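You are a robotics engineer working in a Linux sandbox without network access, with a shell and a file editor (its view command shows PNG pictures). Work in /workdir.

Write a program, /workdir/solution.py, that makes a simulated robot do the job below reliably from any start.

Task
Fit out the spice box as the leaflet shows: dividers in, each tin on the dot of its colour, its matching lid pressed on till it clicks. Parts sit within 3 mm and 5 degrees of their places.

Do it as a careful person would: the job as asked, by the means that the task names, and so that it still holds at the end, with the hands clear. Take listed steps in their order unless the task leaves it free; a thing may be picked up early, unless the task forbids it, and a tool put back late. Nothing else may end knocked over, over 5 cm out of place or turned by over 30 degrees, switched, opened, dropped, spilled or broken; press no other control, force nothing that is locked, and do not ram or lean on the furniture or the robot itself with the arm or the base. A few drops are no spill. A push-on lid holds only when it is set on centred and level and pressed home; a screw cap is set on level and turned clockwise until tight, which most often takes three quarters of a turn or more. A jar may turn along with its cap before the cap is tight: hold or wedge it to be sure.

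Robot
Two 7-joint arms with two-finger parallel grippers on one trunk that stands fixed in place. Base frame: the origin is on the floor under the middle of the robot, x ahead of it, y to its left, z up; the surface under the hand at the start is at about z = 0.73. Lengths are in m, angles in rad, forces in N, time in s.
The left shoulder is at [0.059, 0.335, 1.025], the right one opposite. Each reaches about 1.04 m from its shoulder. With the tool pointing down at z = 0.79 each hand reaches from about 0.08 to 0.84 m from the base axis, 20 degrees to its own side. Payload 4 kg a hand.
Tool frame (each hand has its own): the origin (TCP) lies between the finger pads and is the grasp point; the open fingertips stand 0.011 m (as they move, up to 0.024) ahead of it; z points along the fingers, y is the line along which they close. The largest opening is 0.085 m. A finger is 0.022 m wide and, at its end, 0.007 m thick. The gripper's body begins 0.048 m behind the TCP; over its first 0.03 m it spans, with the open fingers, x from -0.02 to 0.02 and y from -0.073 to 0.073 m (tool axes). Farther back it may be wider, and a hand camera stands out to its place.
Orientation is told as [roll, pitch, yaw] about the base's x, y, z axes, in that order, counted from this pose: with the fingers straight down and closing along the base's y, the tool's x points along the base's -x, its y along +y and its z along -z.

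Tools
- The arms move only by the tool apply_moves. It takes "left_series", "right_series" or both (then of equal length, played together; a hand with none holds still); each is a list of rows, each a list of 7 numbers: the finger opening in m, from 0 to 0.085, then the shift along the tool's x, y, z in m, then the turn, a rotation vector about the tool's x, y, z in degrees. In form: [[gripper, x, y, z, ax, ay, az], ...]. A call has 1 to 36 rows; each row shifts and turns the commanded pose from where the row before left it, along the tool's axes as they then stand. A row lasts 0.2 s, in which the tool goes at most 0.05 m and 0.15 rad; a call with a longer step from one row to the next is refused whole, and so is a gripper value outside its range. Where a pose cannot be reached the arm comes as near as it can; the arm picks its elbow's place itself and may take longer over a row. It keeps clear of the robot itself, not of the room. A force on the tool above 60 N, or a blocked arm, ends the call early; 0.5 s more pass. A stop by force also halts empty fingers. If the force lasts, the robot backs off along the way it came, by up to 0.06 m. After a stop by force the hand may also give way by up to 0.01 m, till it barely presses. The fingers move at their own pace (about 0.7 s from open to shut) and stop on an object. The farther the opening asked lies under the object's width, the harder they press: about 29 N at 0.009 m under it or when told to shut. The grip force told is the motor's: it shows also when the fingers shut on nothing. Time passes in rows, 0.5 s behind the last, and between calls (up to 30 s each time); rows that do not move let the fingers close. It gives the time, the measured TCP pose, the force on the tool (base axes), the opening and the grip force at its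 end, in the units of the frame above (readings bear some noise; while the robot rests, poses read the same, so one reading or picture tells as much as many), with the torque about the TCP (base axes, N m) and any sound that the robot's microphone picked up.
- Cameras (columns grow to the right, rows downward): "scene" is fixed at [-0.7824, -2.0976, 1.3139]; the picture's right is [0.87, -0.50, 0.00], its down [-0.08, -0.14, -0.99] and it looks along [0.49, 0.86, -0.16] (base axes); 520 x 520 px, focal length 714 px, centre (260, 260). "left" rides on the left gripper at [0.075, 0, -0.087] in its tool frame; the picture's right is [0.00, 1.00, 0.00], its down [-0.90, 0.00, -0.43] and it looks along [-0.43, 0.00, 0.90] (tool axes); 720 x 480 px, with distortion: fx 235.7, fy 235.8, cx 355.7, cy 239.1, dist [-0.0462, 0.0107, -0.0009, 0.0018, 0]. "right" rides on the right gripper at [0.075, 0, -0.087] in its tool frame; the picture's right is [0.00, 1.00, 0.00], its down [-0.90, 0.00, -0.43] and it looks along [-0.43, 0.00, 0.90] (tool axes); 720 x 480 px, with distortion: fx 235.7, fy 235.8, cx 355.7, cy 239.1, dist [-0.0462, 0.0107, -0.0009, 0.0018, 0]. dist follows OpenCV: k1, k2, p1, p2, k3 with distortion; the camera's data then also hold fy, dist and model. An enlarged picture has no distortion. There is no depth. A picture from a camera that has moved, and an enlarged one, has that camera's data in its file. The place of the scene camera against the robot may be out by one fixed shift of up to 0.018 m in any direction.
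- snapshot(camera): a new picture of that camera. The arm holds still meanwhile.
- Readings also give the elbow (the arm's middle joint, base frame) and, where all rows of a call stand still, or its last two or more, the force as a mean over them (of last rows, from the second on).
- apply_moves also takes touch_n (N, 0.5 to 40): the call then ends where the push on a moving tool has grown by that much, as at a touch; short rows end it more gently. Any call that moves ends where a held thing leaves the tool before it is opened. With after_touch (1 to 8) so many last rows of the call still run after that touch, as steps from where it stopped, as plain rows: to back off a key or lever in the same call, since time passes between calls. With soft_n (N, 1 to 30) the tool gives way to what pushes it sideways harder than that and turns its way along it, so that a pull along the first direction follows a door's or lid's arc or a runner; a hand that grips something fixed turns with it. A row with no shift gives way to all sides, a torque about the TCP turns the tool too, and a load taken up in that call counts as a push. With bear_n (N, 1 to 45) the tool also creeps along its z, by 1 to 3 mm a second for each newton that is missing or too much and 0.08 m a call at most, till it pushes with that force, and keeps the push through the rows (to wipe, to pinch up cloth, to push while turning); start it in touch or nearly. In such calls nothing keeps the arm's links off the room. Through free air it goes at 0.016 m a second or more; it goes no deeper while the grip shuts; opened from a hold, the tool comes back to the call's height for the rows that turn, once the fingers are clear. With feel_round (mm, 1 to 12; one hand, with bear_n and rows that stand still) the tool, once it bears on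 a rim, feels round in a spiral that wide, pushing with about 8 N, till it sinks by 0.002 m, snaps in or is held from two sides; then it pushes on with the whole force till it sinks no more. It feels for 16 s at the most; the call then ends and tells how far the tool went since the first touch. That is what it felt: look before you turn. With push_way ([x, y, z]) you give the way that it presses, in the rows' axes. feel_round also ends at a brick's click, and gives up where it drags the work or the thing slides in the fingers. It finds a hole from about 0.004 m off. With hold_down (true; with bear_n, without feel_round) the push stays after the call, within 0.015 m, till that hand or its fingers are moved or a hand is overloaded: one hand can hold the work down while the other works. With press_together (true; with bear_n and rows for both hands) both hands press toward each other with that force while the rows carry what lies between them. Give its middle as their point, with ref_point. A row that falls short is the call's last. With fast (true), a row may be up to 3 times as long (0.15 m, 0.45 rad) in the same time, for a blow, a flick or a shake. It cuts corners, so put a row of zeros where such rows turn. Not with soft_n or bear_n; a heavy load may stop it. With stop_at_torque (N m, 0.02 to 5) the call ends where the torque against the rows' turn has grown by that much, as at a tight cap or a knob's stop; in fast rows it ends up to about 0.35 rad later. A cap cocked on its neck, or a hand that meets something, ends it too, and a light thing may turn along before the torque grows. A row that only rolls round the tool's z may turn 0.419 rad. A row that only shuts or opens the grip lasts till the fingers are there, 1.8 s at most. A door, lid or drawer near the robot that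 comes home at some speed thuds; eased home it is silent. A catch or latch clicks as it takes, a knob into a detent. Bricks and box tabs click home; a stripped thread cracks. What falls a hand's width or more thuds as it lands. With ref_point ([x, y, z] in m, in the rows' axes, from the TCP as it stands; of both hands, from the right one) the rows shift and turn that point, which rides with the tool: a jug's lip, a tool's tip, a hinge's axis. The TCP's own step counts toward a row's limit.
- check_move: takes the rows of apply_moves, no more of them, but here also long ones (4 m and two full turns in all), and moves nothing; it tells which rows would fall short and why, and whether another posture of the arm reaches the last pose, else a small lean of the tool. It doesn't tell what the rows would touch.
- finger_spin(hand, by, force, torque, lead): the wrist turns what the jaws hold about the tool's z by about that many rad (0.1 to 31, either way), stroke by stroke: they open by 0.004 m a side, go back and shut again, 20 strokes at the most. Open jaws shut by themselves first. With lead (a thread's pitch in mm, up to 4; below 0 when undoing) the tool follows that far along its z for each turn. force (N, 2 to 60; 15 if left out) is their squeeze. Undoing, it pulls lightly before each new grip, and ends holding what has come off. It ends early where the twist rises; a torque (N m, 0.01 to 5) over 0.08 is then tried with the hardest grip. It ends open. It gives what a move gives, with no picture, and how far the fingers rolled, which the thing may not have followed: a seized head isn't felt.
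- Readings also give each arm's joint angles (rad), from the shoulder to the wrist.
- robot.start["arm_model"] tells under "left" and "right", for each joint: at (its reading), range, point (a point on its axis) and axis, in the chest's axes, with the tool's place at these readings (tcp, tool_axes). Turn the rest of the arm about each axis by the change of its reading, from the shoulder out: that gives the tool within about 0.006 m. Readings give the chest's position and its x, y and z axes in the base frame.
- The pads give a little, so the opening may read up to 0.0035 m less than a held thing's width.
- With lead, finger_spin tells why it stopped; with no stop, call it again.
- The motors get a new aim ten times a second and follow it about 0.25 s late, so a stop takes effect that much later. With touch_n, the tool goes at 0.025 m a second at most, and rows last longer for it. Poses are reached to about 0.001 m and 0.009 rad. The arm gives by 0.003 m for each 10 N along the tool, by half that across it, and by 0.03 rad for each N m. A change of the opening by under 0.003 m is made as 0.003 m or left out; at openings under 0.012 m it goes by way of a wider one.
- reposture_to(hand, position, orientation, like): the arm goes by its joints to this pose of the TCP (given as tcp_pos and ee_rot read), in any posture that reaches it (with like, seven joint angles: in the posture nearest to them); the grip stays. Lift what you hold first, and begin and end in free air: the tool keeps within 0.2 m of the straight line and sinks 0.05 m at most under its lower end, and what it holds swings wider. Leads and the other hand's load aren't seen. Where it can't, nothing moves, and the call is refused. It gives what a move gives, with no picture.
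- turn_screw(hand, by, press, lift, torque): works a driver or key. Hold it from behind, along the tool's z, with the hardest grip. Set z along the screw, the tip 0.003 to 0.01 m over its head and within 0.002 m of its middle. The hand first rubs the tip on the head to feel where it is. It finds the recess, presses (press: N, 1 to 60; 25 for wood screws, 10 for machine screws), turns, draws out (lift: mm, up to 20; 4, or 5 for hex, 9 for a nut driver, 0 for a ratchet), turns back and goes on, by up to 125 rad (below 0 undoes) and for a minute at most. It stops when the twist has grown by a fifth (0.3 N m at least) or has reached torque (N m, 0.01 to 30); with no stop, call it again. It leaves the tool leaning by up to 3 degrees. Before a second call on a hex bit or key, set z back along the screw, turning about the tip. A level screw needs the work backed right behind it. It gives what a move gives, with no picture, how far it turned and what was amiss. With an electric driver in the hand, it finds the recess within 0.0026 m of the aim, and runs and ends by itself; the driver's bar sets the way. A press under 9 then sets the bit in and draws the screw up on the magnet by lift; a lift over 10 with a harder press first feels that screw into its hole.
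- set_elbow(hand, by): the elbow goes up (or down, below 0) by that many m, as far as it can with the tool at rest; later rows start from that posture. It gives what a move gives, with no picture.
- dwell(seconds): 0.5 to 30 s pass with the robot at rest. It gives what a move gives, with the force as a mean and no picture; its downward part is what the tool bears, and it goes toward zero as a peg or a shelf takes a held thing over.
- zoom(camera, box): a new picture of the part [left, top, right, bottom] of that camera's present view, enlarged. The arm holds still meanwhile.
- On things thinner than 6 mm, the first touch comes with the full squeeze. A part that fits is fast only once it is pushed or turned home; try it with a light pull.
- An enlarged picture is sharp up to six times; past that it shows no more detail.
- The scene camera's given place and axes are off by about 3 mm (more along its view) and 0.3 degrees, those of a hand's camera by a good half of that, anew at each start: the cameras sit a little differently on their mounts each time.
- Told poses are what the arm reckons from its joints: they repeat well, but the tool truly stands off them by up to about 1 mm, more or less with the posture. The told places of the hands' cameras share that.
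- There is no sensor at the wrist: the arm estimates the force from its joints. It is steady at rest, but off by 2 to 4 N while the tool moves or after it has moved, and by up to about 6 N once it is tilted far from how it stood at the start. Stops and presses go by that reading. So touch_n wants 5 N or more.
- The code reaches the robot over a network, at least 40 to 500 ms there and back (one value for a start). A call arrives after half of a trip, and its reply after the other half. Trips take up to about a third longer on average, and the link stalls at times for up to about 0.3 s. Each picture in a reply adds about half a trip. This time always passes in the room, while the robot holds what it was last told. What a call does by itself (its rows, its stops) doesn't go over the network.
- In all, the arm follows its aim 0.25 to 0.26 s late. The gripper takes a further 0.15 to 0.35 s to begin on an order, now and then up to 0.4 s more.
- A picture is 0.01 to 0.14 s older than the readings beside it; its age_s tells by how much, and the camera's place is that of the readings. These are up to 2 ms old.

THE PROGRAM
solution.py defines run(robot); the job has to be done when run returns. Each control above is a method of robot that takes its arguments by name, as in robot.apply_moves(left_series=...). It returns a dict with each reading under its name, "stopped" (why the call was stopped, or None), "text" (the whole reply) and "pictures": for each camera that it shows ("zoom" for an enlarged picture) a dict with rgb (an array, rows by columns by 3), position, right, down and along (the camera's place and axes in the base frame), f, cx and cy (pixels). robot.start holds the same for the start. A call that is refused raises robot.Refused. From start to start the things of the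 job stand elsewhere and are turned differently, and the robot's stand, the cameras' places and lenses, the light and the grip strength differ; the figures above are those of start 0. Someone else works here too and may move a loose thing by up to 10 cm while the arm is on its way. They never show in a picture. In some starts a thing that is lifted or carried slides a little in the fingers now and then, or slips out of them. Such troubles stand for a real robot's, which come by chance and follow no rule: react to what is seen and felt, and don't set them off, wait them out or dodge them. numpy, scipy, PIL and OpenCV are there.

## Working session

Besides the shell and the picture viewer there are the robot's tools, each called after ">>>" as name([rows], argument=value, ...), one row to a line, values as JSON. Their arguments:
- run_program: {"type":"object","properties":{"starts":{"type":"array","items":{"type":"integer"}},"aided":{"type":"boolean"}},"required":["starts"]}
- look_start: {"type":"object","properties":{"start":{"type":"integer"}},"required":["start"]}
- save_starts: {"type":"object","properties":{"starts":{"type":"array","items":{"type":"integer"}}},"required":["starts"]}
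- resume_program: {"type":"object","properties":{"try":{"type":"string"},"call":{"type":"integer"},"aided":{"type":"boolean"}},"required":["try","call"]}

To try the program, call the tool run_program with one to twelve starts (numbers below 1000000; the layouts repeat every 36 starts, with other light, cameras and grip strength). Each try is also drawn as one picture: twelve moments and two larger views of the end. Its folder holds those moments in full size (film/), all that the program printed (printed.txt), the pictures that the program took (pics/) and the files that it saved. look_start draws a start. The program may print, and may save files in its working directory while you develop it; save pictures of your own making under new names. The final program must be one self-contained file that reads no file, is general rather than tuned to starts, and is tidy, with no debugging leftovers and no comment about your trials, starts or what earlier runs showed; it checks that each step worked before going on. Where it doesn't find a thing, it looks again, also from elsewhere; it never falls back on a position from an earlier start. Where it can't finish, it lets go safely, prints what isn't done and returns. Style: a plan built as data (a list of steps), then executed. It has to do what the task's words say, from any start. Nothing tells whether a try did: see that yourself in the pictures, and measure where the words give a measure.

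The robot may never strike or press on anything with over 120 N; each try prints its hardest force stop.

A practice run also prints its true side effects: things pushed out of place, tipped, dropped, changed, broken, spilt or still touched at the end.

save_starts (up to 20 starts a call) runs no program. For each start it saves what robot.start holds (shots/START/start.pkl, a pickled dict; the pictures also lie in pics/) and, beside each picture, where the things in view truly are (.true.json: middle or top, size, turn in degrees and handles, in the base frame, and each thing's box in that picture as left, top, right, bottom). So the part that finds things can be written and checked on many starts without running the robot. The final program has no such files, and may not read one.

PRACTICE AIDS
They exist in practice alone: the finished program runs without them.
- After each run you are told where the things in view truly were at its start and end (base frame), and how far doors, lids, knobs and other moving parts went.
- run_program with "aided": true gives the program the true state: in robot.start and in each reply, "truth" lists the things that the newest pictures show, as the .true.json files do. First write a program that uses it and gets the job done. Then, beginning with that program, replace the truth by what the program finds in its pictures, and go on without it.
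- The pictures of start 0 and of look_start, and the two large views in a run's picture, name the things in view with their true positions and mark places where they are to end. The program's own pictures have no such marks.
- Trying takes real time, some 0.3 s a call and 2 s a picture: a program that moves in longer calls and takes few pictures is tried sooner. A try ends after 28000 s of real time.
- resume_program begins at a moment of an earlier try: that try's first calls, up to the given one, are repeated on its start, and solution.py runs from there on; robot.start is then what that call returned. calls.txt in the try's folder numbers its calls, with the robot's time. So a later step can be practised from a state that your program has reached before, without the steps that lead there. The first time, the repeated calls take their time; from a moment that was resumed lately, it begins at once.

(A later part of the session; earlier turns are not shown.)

```bash
cd /workdir && ls && wc -l src/*.py && cat build.sh && cat src/p1_geometry.py
```

```text
__pycache__
build.sh
dbg.py
dev.py
lib0.py
lib1.py
mont.py
mount1.pkl
pics
runs
shots
sol.py
solution.py
src
start0
summ.py
t1.py
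t10.py
t11.py
t12.py
t13.py
t14.py
t2.py
t3.py
t4.py
t5.py
t6.py
t7.py
t8.py
t9.py
view
x1.py
x2.py
xlib.py
  268 src/p1_geometry.py
  226 src/p2_vision.py
  219 src/p3_scene.py
  152 src/p4_arm.py
  144 src/p5_plan.py
  316 src/p6_job.py
 1325 total
#!/bin/bash
# build.sh [extra file]  -> solution.py ; sol.py (for offline imports)
cd /workdir
python3 - "$@" <<'P'
import sys,glob
parts=[open(f).read().rstrip('\n') for f in sorted(glob.glob('src/p*.py'))]
text='\n\n\n'.join(parts)+'\n'
open('sol.py','w').write(text)
for f in sys.argv[1:]: text+='\n\n'+open(f).read()
open('solution.py','w').write(text)
P
"""Fits out the spice box: dividers in, each tin on its dot, each lid pressed on.

The left hand does the work and looks with its own camera; the right hand only helps to stand up
a divider that lies flat.  Lengths are in m, angles in rad, places in the robot's base frame.
"""
import functools
import itertools
import math
from dataclasses import dataclass, field

import cv2
import numpy as np
from scipy import ndimage
from scipy.optimize import linear_sum_assignment
from scipy.spatial.transform import Rotation

MM = 0.001
DEG = math.pi / 180
UP = np.array([0.0, 0.0, 1.0])
SIGNS = np.array([-1, 1])

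# ---------------------------------------------------------------- the kit

TABLE_Z = 0.73
WORK_AREA = (0.20, 1.00, -0.26, 0.96)               # x from, x to, y from, y to

SIZES = {kind: np.array(size) * MM for kind, size in {
    "box": (248, 132, 48), "rack": (267, 115, 20), "long": (231, 8, 32), "short": (115, 8, 32),
    "tin": (42, 42, 58), "lid": (48.2, 48.2, 13.5)}.items()}
DIVIDERS = ("long", "short")
ROUND = ("tin", "lid")
BOX_FLOOR = -8 * MM                                 # in the frame of the box; every frame is at its thing's middle
BOX_WALL = 12 * MM
CELL_PITCH = 58 * MM
DOT_RADIUS = 17 * MM
RACK_FLOOR = 8 * MM
NOTCH_WIDTH = 9 * MM
LID_ABOVE_TIN = 3.7 * MM                            # once it has clicked
LID_SNAP = 1.2 * MM                                 # how far it sinks as it clicks

# Middle of each dot in the box's frame, in the leaflet's order: the back row, then the front row.
DOTS = {colour: np.array([x, y]) * CELL_PITCH for colour, x, y in [
    ("blue", 1.5, 0.5), ("green", 0.5, 0.5), ("yellow", -0.5, 0.5), ("red", -1.5, 0.5),
    ("purple", 1.5, -0.5), ("white", 0.5, -0.5), ("black", -0.5, -0.5), ("orange", -1.5, -0.5)]}

# Tints, as View.tint gives them: lightness, red against blue, green against both.
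PAINTS = {"red": (-0.65, 0.68, -0.49), "yellow": (-0.35, 1.05, 0.43), "green": (-0.65, -0.38, 0.47),
          "blue": (-0.70, -1.10, -0.13), "orange": (-0.55, 1.00, -0.03), "black": (-1.15, -0.30, -0.06),
          "white": (0.10, -0.29, -0.05), "purple": (-0.55, -0.50, -0.57)}
SPICES = {"red": (-0.62, 0.67, -0.25), "yellow": (-0.07, 0.30, 0.07), "green": (-0.57, 0.03, 0.28),
          "blue": (0.37, -0.34, -0.06), "orange": (-0.35, 1.11, 0.29), "black": (-0.94, -0.18, -0.06),
          "white": (0.15, -0.03, 0.01), "purple": (-0.53, 0.64, -0.01)}
WOOD = (-0.10, 0.19, 0.035)
TINTS = {"box": (-0.60, 0.22, -0.11), "rack": (-0.75, -0.35, -0.06), "long": WOOD, "short": WOOD}


# ---------------------------------------------------------------- poses and shapes

def wrap(angle):
    return (angle + math.pi) % (2 * math.pi) - math.pi


def turn(roll=0.0, pitch=0.0, yaw=0.0):
    return Rotation.from_euler("xyz", [roll, pitch, yaw]).as_matrix()


class Pose:
    """A frame: its origin p and its axes, the columns of R."""

    def __init__(self, p=(0, 0, 0), R=np.eye(3)):
        self.p, self.R = np.array(p, float), np.array(R, float)

    def __matmul__(self, other):
        return Pose(self(other.p), self.R @ other.R)

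    def __call__(self, points):
        return np.asarray(points) @ self.R.T + self.p

    def inverse(self):
        return Pose(-self.R.T @ self.p, self.R.T)

    @property
    def yaw(self):
        return math.atan2(self.R[1, 0], self.R[0, 0])

    @property
    def tilt(self):
        return math.acos(np.clip(self.R[2, 2], -1, 1))

    def shifted(self, shift):
        return Pose(self.p + shift, self.R)

    def nudged(self, step):
        """Shifted along, and turned about, its own axes."""
        return self @ Pose(step[:3], Rotation.from_rotvec(step[3:]).as_matrix())


@dataclass
class Edges:
    """Points on the edges of a thing; each is in sight when one of the two faces beside it is."""
    points: np.ndarray
    tangents: np.ndarray
    faces: np.ndarray
    tags: np.ndarray

    def __add__(self, other):
        return Edges(*(np.concatenate(pair) for pair in zip(vars(self).values(), vars(other).values())))

    def __getitem__(self, chosen):
        return Edges(*(column[chosen] for column in vars(self).values()))


def joined(pieces):
    return sum(pieces[1:], pieces[0])


def ring(radius, z, tag="", slopes=(90, 90), middle=(0, 0), count=72):
    """A level circle between two faces that look outward, and upward by these slopes in degrees."""
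    angles = np.arange(count) * 2 * math.pi / count
    outward = np.column_stack([np.cos(angles), np.sin(angles), np.zeros(count)])
    faces = np.stack([math.cos(slope * DEG) * outward + math.sin(slope * DEG) * UP for slope in slopes], axis=1)
    return Edges(outward * radius + [*middle, z], np.cross(UP, outward), faces, np.full(count, tag))


def line(start, end, faces, tag, spacing):
    start, end = np.array(start, float), np.array(end, float)
    length = np.linalg.norm(end - start)
    count = max(3, round(length / spacing))
    places = np.linspace(1.5 * MM, length - 1.5 * MM, count)[:, None]
    way = (end - start) / length
    return Edges(start + places * way, np.tile(way, (count, 1)), np.tile(np.array(faces, float), (count, 1, 1)),
                 np.full(count, tag))


def divider_edges(kind):
    """The long divider has three notches in its top, a short one has one notch in its foot."""
    x, y, z = SIZES[kind] / 2
    notched = 1 if kind == "long" else -1
    notches = np.array([-1, 0, 1] if kind == "long" else [0]) * CELL_PITCH
    stops = np.sort(np.r_[-x, notches - NOTCH_WIDTH / 2, notches + NOTCH_WIDTH / 2, x]).reshape(-1, 2)
    pieces = []
    for level, spans in ((notched, stops), (-notched, [(-x, x)])):
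        for span in spans:
            for side in (-1, 1):
                pieces.append(line((span[0], side * y, level * z), (span[1], side * y, level * z),
                                   [level * UP, (0, side, 0)], "top" if level > 0 else "foot", 5 * MM))
            for at, way in zip(span, (-1, 1)):
                tag, depth = ("end", 0) if abs(at) == x else ("notch", z)
                pieces.append(line((at, -y, level * z), (at, y, level * z), [level * UP, (way, 0, 0)], tag, MM))
                if level == notched:
                    for side in (-1, 1):
                        pieces.append(line((at, side * y, level * z), (at, side * y, level * (depth - z)),
                                           [(way, 0, 0), (0, side, 0)], tag, 3 * MM))
    return joined(pieces)


def rim_edges(kind):
    x, y, z = SIZES[kind] / 2
    corners = np.array([(x, y, z), (-x, y, z), (-x, -y, z), (x, -y, z), (x, y, z)])
    return joined([line(a, b, [UP, UP], "top", 5 * MM) for a, b in zip(corners, corners[1:])])


def box_edges():
    dots = [ring(DOT_RADIUS, BOX_FLOOR + 0.4 * MM, "dot", middle=dot, count=40) for dot in DOTS.values()]
    return joined([rim_edges("box"), *dots])


def tin_edges():
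    radius, _, top = SIZES["tin"] / 2
    return joined([ring(radius - 1.6 * MM, top, "top"), ring(radius, top - 1.1 * MM, "top", (55, 0)),
                   ring(radius, top - 12.5 * MM, "label", (0, 0)), ring(radius, 3 * MM - top, "label", (0, 0))])


def lid_edges():
    radius, _, top = SIZES["lid"] / 2
    return joined([ring(radius, top - 0.4 * MM, "top", (90, 0)), ring(radius, top - 3.1 * MM, "seam", (0, 0)),
                   ring(radius, -top, "foot", (0, -90))])


SHAPES = {"box": box_edges(), "rack": rim_edges("rack"), "long": divider_edges("long"),
          "short": divider_edges("short"), "tin": tin_edges(), "lid": lid_edges()}


@dataclass
class Block:
    """A solid cuboid, or a cylinder about its z."""
    pose: Pose
    half: np.ndarray
    round: bool = False

    def gap(self, points):
        """How far points lie outside it; below zero inside."""
        local = np.abs(self.pose.inverse()(points))
        if self.round:
            local = np.stack([np.hypot(local[..., 0], local[..., 1]), 0 * local[..., 1], local[..., 2]], axis=-1)
        beyond = local - self.half
        return np.linalg.norm(np.maximum(beyond, 0), axis=-1) + np.minimum(beyond.max(-1), 0)

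    def hides(self, eye, points, margin=MM):
        start, half = self.pose.inverse()(eye), self.half + margin
        way = self.pose.inverse()(points) - start + 1e-9
        ends = np.sort([(-half - start) / way, (half - start) / way], axis=0)
        enter, leave = ends[0].max(-1), np.minimum(ends[1].min(-1), 1 - 3 * margin / np.linalg.norm(way, axis=-1))
        if not self.round:
            return enter < leave
        nearest = np.clip(-way[:, :2] @ start[:2] / np.sum(way[:, :2] ** 2, axis=1), enter, leave)
        return (enter < leave) & (np.linalg.norm(start[:2] + nearest[:, None] * way[:, :2], axis=1) < half[0])

    def corners(self):
        if self.round:
            return self.pose(np.vstack([ring(self.half[0], z, count=16).points for z in self.half[2] * SIGNS]))
        return self.pose(self.half * list(itertools.product(SIGNS, repeat=3)))


@dataclass(eq=False)
class Thing:
    kind: str
    pose: Pose
    colour: str = ""

    def __str__(self):
        return f"{self.kind} divider" if self.kind in DIVIDERS else f"{self.colour} {self.kind}".strip()

    @property
    def body(self):
        return Block(self.pose, SIZES[self.kind] / 2, self.kind in ROUND)

    def blocks(self):
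        """What is solid of it: of the box, its four walls."""
        if self.kind != "box":
            return [self.body]
        half = SIZES["box"] / 2
        return [Block(self.pose @ Pose(sign * axis * (half - BOX_WALL / 2)), np.where(axis, BOX_WALL / 2, half))
                for axis in np.eye(3)[:2] for sign in SIGNS]


# ---------------------------------------------------------------- the hand

SHOULDER = np.array([0.06, 0.33, 1.025])
WRIST_TO_TCP = 0.3095
WRIST_RANGE = (0.26, 0.715)
WRIST_TURN = 150 * DEG
TURN_STEP = 0.11
TOOL_DOWN = np.diag([-1.0, 1.0, -1.0])
CAMERA_IN_TOOL = Pose([0.075, 0, -0.0865], np.column_stack([(0, 1, 0), (-0.9028, 0, -0.4301), (-0.4301, 0, 0.9028)]))
FULL_OPENING = 0.085
FINGER_WIDTH = 22 * MM
BODY_BEHIND_TCP = 48 * MM


def fingertip(opening):
    """How far the fingertips stand ahead of the TCP: they swing forward as they close."""
    return math.sqrt(0.0575 ** 2 - (opening / 2 - 0.0057) ** 2) - 0.033


def finger_thickness(behind_tip):
    return np.interp(behind_tip, np.array([0, 17, 20, 36, 46, 70]) * MM, np.array([7.5, 8, 13, 17, 32, 55]) * MM)


@functools.lru_cache
def hand_outline(opening):
    """Points on the outside of the fingers, the gripper, the wrist and the camera, in the tool's frame."""
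    fingers = [(x * (FINGER_WIDTH / 2 if behind < 0.04 else 0.02), side * y, fingertip(opening) - behind)
               for behind in np.array([0, 9, 17, 20, 28, 36, 46, 58, 70]) * MM
               for y in (opening / 2, min(opening / 2 + finger_thickness(behind), 0.073))
               for x in (-1, -0.5, 0, 0.5, 1) for side in SIGNS]
    camera = list(itertools.product((0.05, 0.075, 0.10), (-0.03, 0, 0.03), (-0.07, -0.11)))
    return np.vstack([fingers, camera, *(ring(0.045, -back, count=12).points for back in (0.08, 0.14, 0.2, 0.3))])
```

```bash
cd /workdir && cat src/p2_vision.py
```

```text
# ---------------------------------------------------------------- pictures

def tints(rgb):
    """Log lightness, red against blue and green against both: shade changes the first alone."""
    r, g, b = np.moveaxis(np.log(np.asarray(rgb, np.float32) + 8), -1, 0)
    return np.stack([(r + g + b) / 3, r - b, g - (r + b) / 2], axis=-1)


def sample(image, pixels):
    flat = np.asarray(pixels, np.float32).reshape(-1, 2)
    padded = np.resize(flat, (len(flat) // 1024 + 1, 1024, 2))
    values = cv2.remap(image, padded, None, cv2.INTER_LINEAR, borderMode=cv2.BORDER_REPLICATE)
    return values.reshape(-1, *image.shape[2:])[:len(flat)].reshape(*np.shape(pixels)[:-1], *image.shape[2:])


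@dataclass
class Optics:
    """What is learnt about the hand's camera: how it truly sits, and how the table top looks in it."""
    mount: Pose = field(default_factory=Pose)
    table: np.ndarray = field(default_factory=lambda: np.zeros(3, np.float32))


class Lens:
    """A camera at some pose, on a hand that is open by so much."""

    def __init__(self, data, told, opening, optics):
        self.data, self.told, self.opening, self.optics = data, told, opening, optics
        self.tool, self.load = told @ CAMERA_IN_TOOL.inverse(), None
        self.height, self.width = data["rgb"].shape[:2]

    @property
    def eye(self):
        return self.told(self.optics.mount.p)

    def project(self, points, mount=None):
        """Pixels and depths of points."""
        data = self.data
        x, y, z = np.moveaxis((self.told @ (mount or self.optics.mount)).inverse()(points), -1, 0)
        z = np.maximum(z, MM)
        x, y = x / z, y / z
        if "dist" in data:
            k1, k2, p1, p2, k3 = data["dist"]
            r2 = x * x + y * y
            gain = 1 + r2 * (k1 + r2 * (k2 + r2 * k3))
            x, y = (x * gain + 2 * p1 * x * y + p2 * (r2 + 2 * x * x),
                    y * gain + 2 * p2 * x * y + p1 * (r2 + 2 * y * y))
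        return np.stack([data["cx"] + data["f"] * x, data["cy"] + data.get("fy", data["f"]) * y], axis=-1), z

    def sees(self, points, margin=2 * MM):
        """Which points lie in the picture and are not behind the hand or its load."""
        pixels, _ = self.project(points)
        seen = (pixels > 3).all(-1) & (pixels < [self.width - 4, self.height - 4]).all(-1)
        eye = CAMERA_IN_TOOL.p
        rays = self.tool.inverse()(points) - eye
        for face in (FINGER_WIDTH / 2 + margin, -FINGER_WIDTH / 2 - margin):
            share = (face - eye[0]) / np.minimum(rays[..., 0], -1e-6)
            aside = np.abs(rays[..., 1] * share) - self.opening / 2
            ahead = eye[2] + rays[..., 2] * share
            behind = fingertip(self.opening) - ahead
            width = np.where(behind > 0.032, np.inf, finger_thickness(behind) + 3 * margin)
            on_finger = (behind > -margin) & (aside > -margin) & (aside < width)
            seen &= (share > 1) | ~(on_finger | (ahead < margin - BODY_BEHIND_TCP))
        if self.load:
            seen &= ~self.load.hides(self.eye, np.reshape(points, (-1, 3)), margin).reshape(seen.shape)
        return seen


class View(Lens):
    """A picture with its camera."""

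    def __init__(self, picture, opening, optics):
        axes = Rotation.from_matrix(np.column_stack([picture["right"], picture["down"], picture["along"]]))
        super().__init__(picture, Pose(picture["position"], axes.as_matrix()), opening, optics)
        self.smooth = cv2.GaussianBlur(picture["rgb"].astype(np.float32), (0, 0), 0.8 if "dist" in picture else 1.2)
        opponents = cv2.transform(self.smooth, np.array([[1 / 3, 1 / 3, 1 / 3], [1, 0, -1], [-0.7, 1.4, -0.7]]))
        self.slopes = [cv2.Sobel(opponents, -1, dx, 1 - dx, scale=1 / 8) for dx in (1, 0)]
        self.level = cv2.GaussianBlur(opponents[..., 0], (0, 0), 3) + 25

    def tint(self, points):
        """The tint at these points against that of the table top."""
        return tints(sample(self.smooth, self.project(points)[0])) - self.optics.table


def mismatch(tint, wanted):
    """How far tints lie from a wanted one; shade and gloss count little."""
    return np.linalg.norm((tint - np.asarray(wanted, np.float32)) * np.float32([0.35, 0.7, 1.3]), axis=-1)


# ---------------------------------------------------------------- fitting edges to pictures

class Profiles:
    """How strong an edge a view shows at each offset across each edge point of a thing that is in sight."""

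    def __init__(self, view, edges, pose, reach, blocks=()):
        points = pose(edges.points)
        rays = view.eye - points
        rays /= np.linalg.norm(rays, axis=1, keepdims=True)
        shown = (np.einsum("nfk,nk->nf", edges.faces @ pose.R.T, rays).max(1) > 0.12) & view.sees(points)
        shown &= np.abs(np.sum(edges.tangents @ pose.R.T * rays, 1)) < 0.97
        for block in blocks:
            shown &= ~block.hides(view.eye, points)
        self.view, self.edges = view, edges[shown]
        self.pixels, depth = view.project(points[shown])
        along = view.project(pose(self.edges.points + MM * self.edges.tangents))[0] - self.pixels
        along /= np.linalg.norm(along, axis=1, keepdims=True)
        self.across = along[:, ::-1] * [1, -1]
        self.pixel = depth / view.data["f"]
        self.grain = float(np.median(self.pixel)) if shown.any() else MM
        reach = max(reach, 2.5 * self.grain)
        self.offsets = np.linspace(-reach, reach, 2 * int(min(reach / (0.6 * self.grain), 100)) + 1)
        places = self.pixels[:, None] + (self.across / self.pixel[:, None])[:, None] * self.offsets[:, None]
        gx, gy = (sample(slope, places) for slope in view.slopes)
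        ax, ay = along.T[:, :, None, None]
        slope = np.linalg.norm(gx * ay - gy * ax, axis=-1) - 0.7 * np.linalg.norm(gx * ax + gy * ay, axis=-1)
        slope = np.maximum(slope, 0) / sample(view.level, self.pixels)[:, None]
        self.strength = slope / (slope + 0.03)

    def shifts(self, pose, mount=None):
        """How far each edge point moves across its edge when the thing takes another pose."""
        pixels, _ = self.view.project(pose(self.edges.points), mount)
        return np.sum((pixels - self.pixels) * self.across, 1) * self.pixel

    def peaks(self):
        """Offset and strength of the best edge near each point."""
        s = self.strength
        middle = s[:, 1:-1]
        crest = np.where((middle >= s[:, :-2]) & (middle > s[:, 2:]), middle, 0)
        best = np.argmax(crest * (1 - 0.6 * (self.offsets[1:-1] / self.offsets[-1]) ** 2), axis=1)
        rows = np.arange(len(s))
        a, b, c = (s[rows, best + k] for k in range(3))
        fine = np.clip((a - c) / np.minimum(2 * (a - 2 * b + c), -1e-9), -0.5, 0.5)
        return self.offsets[best + 1] + fine * (self.offsets[1] - self.offsets[0]), crest[rows, best]


@dataclass
class Fit:
    pose: Pose
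    profiles: list

    def support(self, *tags):
        """The share of the edge points in sight (of those with these tags) that the pictures bear out."""
        hits = [np.zeros(0)]
        for each in self.profiles:
            offset, strength = each.peaks()
            hit = (np.abs(offset) < max(0.5 * MM, 1.1 * each.grain)) * np.clip((strength - 0.15) / 0.2, 0, 1)
            hits.append(hit[np.isin(each.edges.tags, tags)] if tags else hit)
        hits = np.concatenate(hits)
        return hits.sum() / max(len(hits), 5)

    def even_support(self):
        """The support, with each kind of edge that is in sight counting alike."""
        return np.mean([self.support(tag) for tag in {tag for each in self.profiles for tag in each.edges.tags}] or [0])


def search(profiles, pose, span, rounds):
    """The nudge within the span that lays the most edge points on edges, from coarse to fine."""
    free = np.flatnonzero(span)
    rates = [np.column_stack([each.shifts(pose.nudged(0.01 * span * np.eye(6)[k])) / 0.01 for k in free])
             for each in profiles]
    random = np.random.default_rng(0)
    tries = np.vstack([np.zeros(len(free)), random.uniform(-1, 1, (400 * len(free), len(free)))])
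    for spread in 0.2 * 0.5 ** np.arange(rounds):
        score = -0.02 * np.mean(tries ** 2, axis=1) * sum(len(rate) for rate in rates)
        for each, rate in zip(profiles, rates):
            step, count = each.offsets[1] - each.offsets[0], len(each.offsets)
            blur = 0.4 * spread * each.offsets[-1] / step
            wide = ndimage.gaussian_filter1d(ndimage.maximum_filter1d(each.strength, 2 * int(blur) + 1), 0.7 * blur)
            index = np.clip(np.rint(tries @ rate.T / step).astype(int) + count // 2, 0, count - 1)
            score += wide[np.arange(len(rate)), index].sum(1)
        best = tries[np.argsort(-score)[:20]]
        tries = np.clip(np.vstack([best, np.repeat(best, 40, 0) + random.normal(0, spread / 2, (800, len(free)))]), -1, 1)
    step = np.zeros(6)
    step[free] = best[0] * span[free]
    return pose.nudged(step)


def polish(profiles, pose, span, mount_span=np.zeros(6)):
    """The pose, and the camera's mount if it is given a span, that best fit the nearest edges."""
    spans = np.r_[span, mount_span]
    free = np.flatnonzero(spans)
    mount = profiles[0].view.optics.mount
    seat = np.r_[np.zeros(6), mount.p, Rotation.from_matrix(mount.R).as_rotvec()]

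    def unpack(values):
        step = seat.copy()
        step[free] += values * spans[free]
        return pose.nudged(step[:6]), Pose(step[6:9], Rotation.from_rotvec(step[9:]).as_matrix())

    offsets, strengths = np.hstack([each.peaks() for each in profiles])
    trust = strengths / np.concatenate([np.full(len(each.pixels), 0.06 * MM + 0.25 * each.grain) for each in profiles])
    shifts = np.array([np.concatenate([each.shifts(*unpack(values)) for each in profiles])
                       for values in 0.01 * np.eye(len(free) + 1, len(free), -1)])
    rates, wanted = (shifts[1:] - shifts[0]) / 0.01 * trust, (offsets - shifts[0]) * trust
    values = np.zeros(len(free))
    for _ in range(10):
        weighted = rates / (1 + (values @ rates - wanted) ** 2)
        values = np.linalg.solve(weighted @ rates.T + np.eye(len(free)), weighted @ wanted - seat[free] / spans[free])
    return unpack(values)


def fit(views, edges, pose, span, others=(), passes=2):
    """Fits edges, partly hidden by other things, to the views, nudging the pose by about the span at most."""
    span = np.array(span, float)
    extent = np.abs(edges.points - edges.points.mean(0)).max()
    blocks = [block for thing in others for block in thing.blocks() if block.gap(pose.p) < extent + 0.1]

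    def read(reach):
        profiles = [Profiles(view, edges, pose, reach, blocks) for view in views]
        return [each for each in profiles if len(each.pixels) > 3]

    sweep = span * np.repeat([1, extent], 3)
    for scale in 0.4 ** np.arange(passes if sweep.max() > MM else 0):
        profiles = read(scale * (np.linalg.norm(sweep[:3]) + sweep[3:].max()))
        if profiles:
            pose = search(profiles, pose, scale * span * (sweep > MM), rounds=4)
    for _ in range(2):
        profiles = read(0.7 * MM)
        if profiles:
            pose, _ = polish(profiles, pose, span)
    return Fit(pose, read(MM))


def level_span(pose, along, across, yaw=0.0):
    """The span, in its own axes, of a thing that rests on something level."""
    upward = np.abs(pose.R[2]) > 0.7
    return np.r_[np.where(upward, 0, [along, across, across]), np.where(upward, yaw, 0)]
```

```bash
cd /workdir && cat src/p3_scene.py
```

```text
# ---------------------------------------------------------------- finding things on the table

def grid(area, cell, z):
    xs, ys = np.arange(area[0], area[1], cell), np.arange(area[2], area[3], cell)
    return np.stack(np.broadcast_arrays(xs[:, None], ys[None, :], z), axis=-1)


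def table_tint(views):
    """The tint of the bare table top: the middle one of those that look like light wood."""
    points = grid(WORK_AREA, 0.01, TABLE_Z).reshape(-1, 3)
    tint = np.vstack([view.tint(points[view.sees(points)]) + view.optics.table for view in views])
    return np.median(tint[(np.abs(tint[:, 1] - 0.4) < 0.3) & (np.abs(tint[:, 2] - 0.07) < 0.1)], axis=0)


def best_views(views, point, count=4):
    return sorted((view for view in views if view.sees(point)), key=lambda view: np.linalg.norm(view.eye - point))[:count]


def misfit(views, points, wanted, others=()):
    """How far the tint at these points, where they are in sight, lies from each of the wanted ones."""
    shown = [np.zeros((0, 3))]
    for view in views:
        seen = view.sees(points)
        for block in (block for thing in others for block in thing.blocks()):
            seen &= ~block.hides(view.eye, points)
        shown.append(view.tint(points)[seen])
    shown = np.vstack(shown)
    return mismatch(np.median(shown, axis=0), wanted) if len(shown) else np.ones(np.shape(wanted)[:-1])


class Chart:
    """What the views agree on at one height: the tint, and the edges as strength and twice their direction."""
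    CELL = 2 * MM

    def __init__(self, views, z):
        self.points = grid(WORK_AREA, self.CELL, z)
        weight = np.full(self.points.shape[:2], 1e-3, np.float32)
        edges, tints_seen = np.zeros(weight.shape, np.complex64), np.zeros(self.points.shape, np.float32)
        for view in views:
            reach = 1.3 * (view.eye[2] - z)
            limits = np.add.outer(view.eye[:2] - WORK_AREA[::2], reach * SIGNS) / self.CELL
            patch = tuple(slice(*limit) for limit in np.maximum(limits, 0).astype(int))
            points = self.points[patch]
            tint = view.tint(points)
            slope = (cv2.Sobel(tint, -1, 0, 1) + 1j * cv2.Sobel(tint, -1, 1, 0)) * np.float32([1, 1.5, 2]) / 8
            edge = np.sum(slope ** 2, axis=-1)
            steepness = np.sqrt(np.abs(edge)) + 1e-6
            trust = view.sees(points) * np.clip(1.2 - np.linalg.norm((points - view.eye)[..., :2], axis=-1) / reach, 0, 1)
            edges[patch] += trust * edge / steepness / (steepness + 0.05)
            tints_seen[patch] += trust[..., None] * tint
            weight[patch] += trust
        self.edges, self.tint = edges / (weight + 0.3), tints_seen / weight[..., None]

    def mean_over(self, layer, spots, weights):
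        """At each cell, the weighted mean of a layer over spots that are given about it as complex numbers."""
        size = int(np.abs(spots).max() / self.CELL) + 1
        kernel = np.zeros((2 * size + 1, 2 * size + 1), np.float32)
        np.add.at(kernel, tuple(np.rint(part / self.CELL).astype(int) + size for part in (spots.real, spots.imag)), weights)
        return cv2.filter2D(np.ascontiguousarray(layer), -1, kernel / len(spots), borderType=cv2.BORDER_CONSTANT)

    def match(self, outline, normals):
        return sum(self.mean_over(part(self.edges), outline, part(normals ** 2)) for part in (np.real, np.imag))

    def peaks(self, score, count):
        best = (score == ndimage.maximum_filter(score, 12)) & (score > 0.15)
        return [tuple(cell) for cell in np.argwhere(best)[np.argsort(-score[best])[:count]]]

    def circles(self, radius, count):
        normals = np.exp(2j * math.pi * np.arange(120) / 120)
        score = self.match(radius * normals, normals)
        return [(score[cell], Pose(self.points[cell])) for cell in self.peaks(score, count)]

    def rectangles(self, length, width, wanted, count):
        along, across = (np.arange(-size / 2, size / 2, MM) for size in (length, width))
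        outline = np.r_[along + 0.5j * width, along - 0.5j * width, 1j * across + length / 2, 1j * across - length / 2]
        normals = np.r_[np.full(2 * len(along), 1j), np.ones(2 * len(across))]
        inside = outline - 3 * MM * np.sign((outline / normals).real) * normals
        off_tint = np.minimum(mismatch(self.tint, wanted), 0.4).astype(np.float32)
        score, yaws = np.zeros((2, *self.edges.shape), np.float32)
        for yaw in np.arange(0, math.pi, 3 * self.CELL / length):
            way = np.exp(1j * yaw)
            found = self.match(outline * way, normals * way) - self.mean_over(off_tint, inside * way, 1)
            yaws[found > score] = yaw
            score = np.maximum(score, found)
        return [(score[cell], Pose(self.points[cell], turn(yaw=yaws[cell]))) for cell in self.peaks(score, count)]


def find_block(views, kind):
    """Likely poses of the box or the rack."""
    length, width, height = SIZES[kind]
    return [top.shifted(-height / 2 * UP)
            for _, top in Chart(views, TABLE_Z + height).rectangles(length, width, TINTS[kind], 3)]


def dot_misfit(views, box):
    """How far the tints on the floor of the box lie from the leaflet's."""
    spot = ring(DOT_RADIUS / 2, BOX_FLOOR, count=8).points
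    return np.mean([misfit(views, box.pose(spot + [*dot, 0]), PAINTS[colour], [box]) for colour, dot in DOTS.items()])


def find_box(views, before=None):
    """The box, either way round as its dots tell, or else as it was before."""
    for pose in find_block(views, "box"):
        near = best_views(views, pose.p)
        found = fit(near, SHAPES["box"], pose, level_span(pose, 4 * MM, 4 * MM, 2 * DEG), [Thing("box", pose)])
        if found.support("top") > 0.4:
            either_way = [Thing("box", found.pose @ Pose(R=turn(yaw=yaw))) for yaw in (0, math.pi)]
            if before:
                return min(either_way, key=lambda box: abs(wrap(box.pose.yaw - before.pose.yaw)))
            return min(either_way, key=lambda box: dot_misfit(near, box))
    return None


def calibrate(views, box):
    """Learns from views of the box, taken with the hand turned several ways, how the camera truly sits."""
    span = level_span(box.pose, 5 * MM, 5 * MM, 2 * DEG)
    box.pose = fit(views, SHAPES["box"], box.pose, span, [box]).pose
    for reach in (3 * MM, 1.5 * MM, 0.7 * MM):
        profiles = [Profiles(view, SHAPES["box"], box.pose, reach, box.blocks()) for view in views]
        box.pose, views[0].optics.mount = polish(
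            profiles, box.pose, span, np.repeat([0.5 * MM, 0.02 * DEG], 3))


def colour_misfits(views, thing, others=()):
    """How badly each colour suits a tin or a lid."""
    radius, _, top = SIZES[thing.kind] / 2
    face = thing.pose(np.vstack([ring(radius * share, top, count=12).points for share in (0.3, 0.5, 0.7)]))
    paints, spices = ([table[colour] for colour in DOTS] for table in (PAINTS, SPICES))
    if thing.kind == "lid":
        return dict(zip(DOTS, misfit(views, face, paints, others)))
    label = thing.pose(np.vstack([ring(radius, z * MM, count=24).points for z in (-18, -4, 8)]))
    return dict(zip(DOTS, 0.6 * misfit(views, label, paints, [thing, *others]) + 0.4 * misfit(views, face, spices, others)))


def overlaps(thing, others):
    return any(one.body.gap(two.pose(0.8 * SHAPES[two.kind].points)).min() < 0
               for other in others if other.kind != "rack" for one, two in ((thing, other), (other, thing)))


def find_round(views, kind, colours, others):
    """The tins or lids of these colours that stand on the table."""
    radius, _, top = SIZES[kind] / 2
    found, costs = [], []
    for score, pose in Chart(views, TABLE_Z + 2 * top - MM).circles(radius, len(colours) + 8):
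        pose = pose.shifted((MM - top) * UP)
        if score < LEAST_SCORE[kind] or overlaps(Thing(kind, pose), others + found):
            continue
        near = best_views(views, pose.p)
        fitted = fit(near, SHAPES[kind], pose, level_span(pose, 4 * MM, 4 * MM), others)
        found.append(Thing(kind, fitted.pose))
        misfits = colour_misfits(near, found[-1], others)
        costs.append([2 * misfits[colour] + 2 - score - fitted.support() for colour in colours])
        DEBUG.append((kind, fitted.pose.p, score, fitted.support("top"), fitted.support(), min(misfits.values()), min(costs[-1])))
    costs = np.minimum(np.reshape(costs, (len(found), len(colours))), 1.6)
    return [Thing(kind, found[row].pose, colours[column])
            for row, column in zip(*linear_sum_assignment(costs)) if costs[row, column] < 1.6]


def in_rack(point, others):
    return any(thing.kind == "rack" and thing.body.gap([*point[:2], thing.pose.p[2]]) < -8 * MM for thing in others)


def find_dividers(views, kind, count, others):
    """Dividers that stand on the table or in the rack, or else lie flat."""
    length, thickness, height = SIZES[kind]
    rated, found = [], []
    for foot, tall, rolls in ((RACK_FLOOR, height, [0]), (0, height, [0]), (0, thickness, SIGNS * math.pi / 2)):
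        if len(found) == count and found[-1][0] > SURE_MERIT:
            break
        for score, top in Chart(views, TABLE_Z + foot + tall).rectangles(length, height + thickness - tall, WOOD, 3 + 2 * count):
            pose = top.shifted(-tall / 2 * UP)
            if score < LEAST_SCORE[kind] or in_rack(pose.p, others) != bool(foot) or overlaps(Thing(kind, pose), others):
                continue
            for roll in rolls:
                guess = pose @ Pose(R=turn(roll))
                span = level_span(guess, 6 * MM, 9 * MM, 6 * MM / length)
                fitted = fit(best_views(views, pose.p), SHAPES[kind], guess, span, others)
                merit = np.mean([score] + [fitted.support(tag) for tag in ("top", "end", "end", "notch")])
                rated.append((merit, Thing(kind, fitted.pose)))
                DEBUG.append((kind, fitted.pose.p, score, roll, [fitted.support(t) for t in ("top", "foot", "end", "notch")], merit))
        found = []
        for merit, thing in sorted(rated, key=lambda pair: -pair[0]):
            if merit > LEAST_MERIT and len(found) < count and not overlaps(thing, [other for _, other in found]):
                found.append((merit, thing))
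    return [thing for _, thing in found]


class Clutter:
    """The room taken by what is neither bare table nor a known thing, as the views bound it."""
    CELL = 8 * MM
    AREA = (0.15, 1.10, -0.40, 1.00)

    def __init__(self, views, things):
        points = np.stack([grid(self.AREA, self.CELL, TABLE_Z + (level + 0.5) * self.CELL) for level in range(24)], axis=2)
        seen, free = np.zeros((2, *points.shape[:3]))
        for view in views:
            tint = tints(view.smooth) - view.optics.table
            known = ((np.abs(tint[..., 1]) < 0.2) & (np.abs(tint[..., 2]) < 0.06)).astype(np.uint8)
            for thing in things:
                pixels, _ = view.project(Block(thing.pose, thing.body.half + 4 * MM, thing.body.round).corners())
                cv2.fillConvexPoly(known, cv2.convexHull(np.clip(pixels, -2000, 2000).astype(np.int32)), 1)
            known = cv2.morphologyEx(known, cv2.MORPH_CLOSE, np.ones((5, 5)))
            near = np.linalg.norm((points - view.eye)[..., :2], axis=-1) < 2 * (view.eye[2] - points[..., 2])
            near[near] = view.sees(points[near])
            seen[near] += 1
            free[near] += sample(known, view.project(points[near])[0])
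        taken = np.logical_and.accumulate((seen > 0) & (free <= 0.3 * seen), axis=2)
        self.unseen = seen[..., 0] == 0
        self.room = (ndimage.distance_transform_edt(~taken) - 0.5) * self.CELL

    def gap(self, points):
        cells = (points - [*self.AREA[::2], TABLE_Z + self.CELL / 2]) / self.CELL
        above = np.maximum(cells[..., 2] - self.room.shape[2], 0) * self.CELL
        return ndimage.map_coordinates(self.room, np.moveaxis(cells, -1, 0), order=1, mode="nearest") + above


LEAST_SCORE = {"lid": 0.56, "tin": 0.4, "long": 0.3, "short": 0.3}
LEAST_MERIT, SURE_MERIT = 0.45, 0.6
DEBUG = []
```

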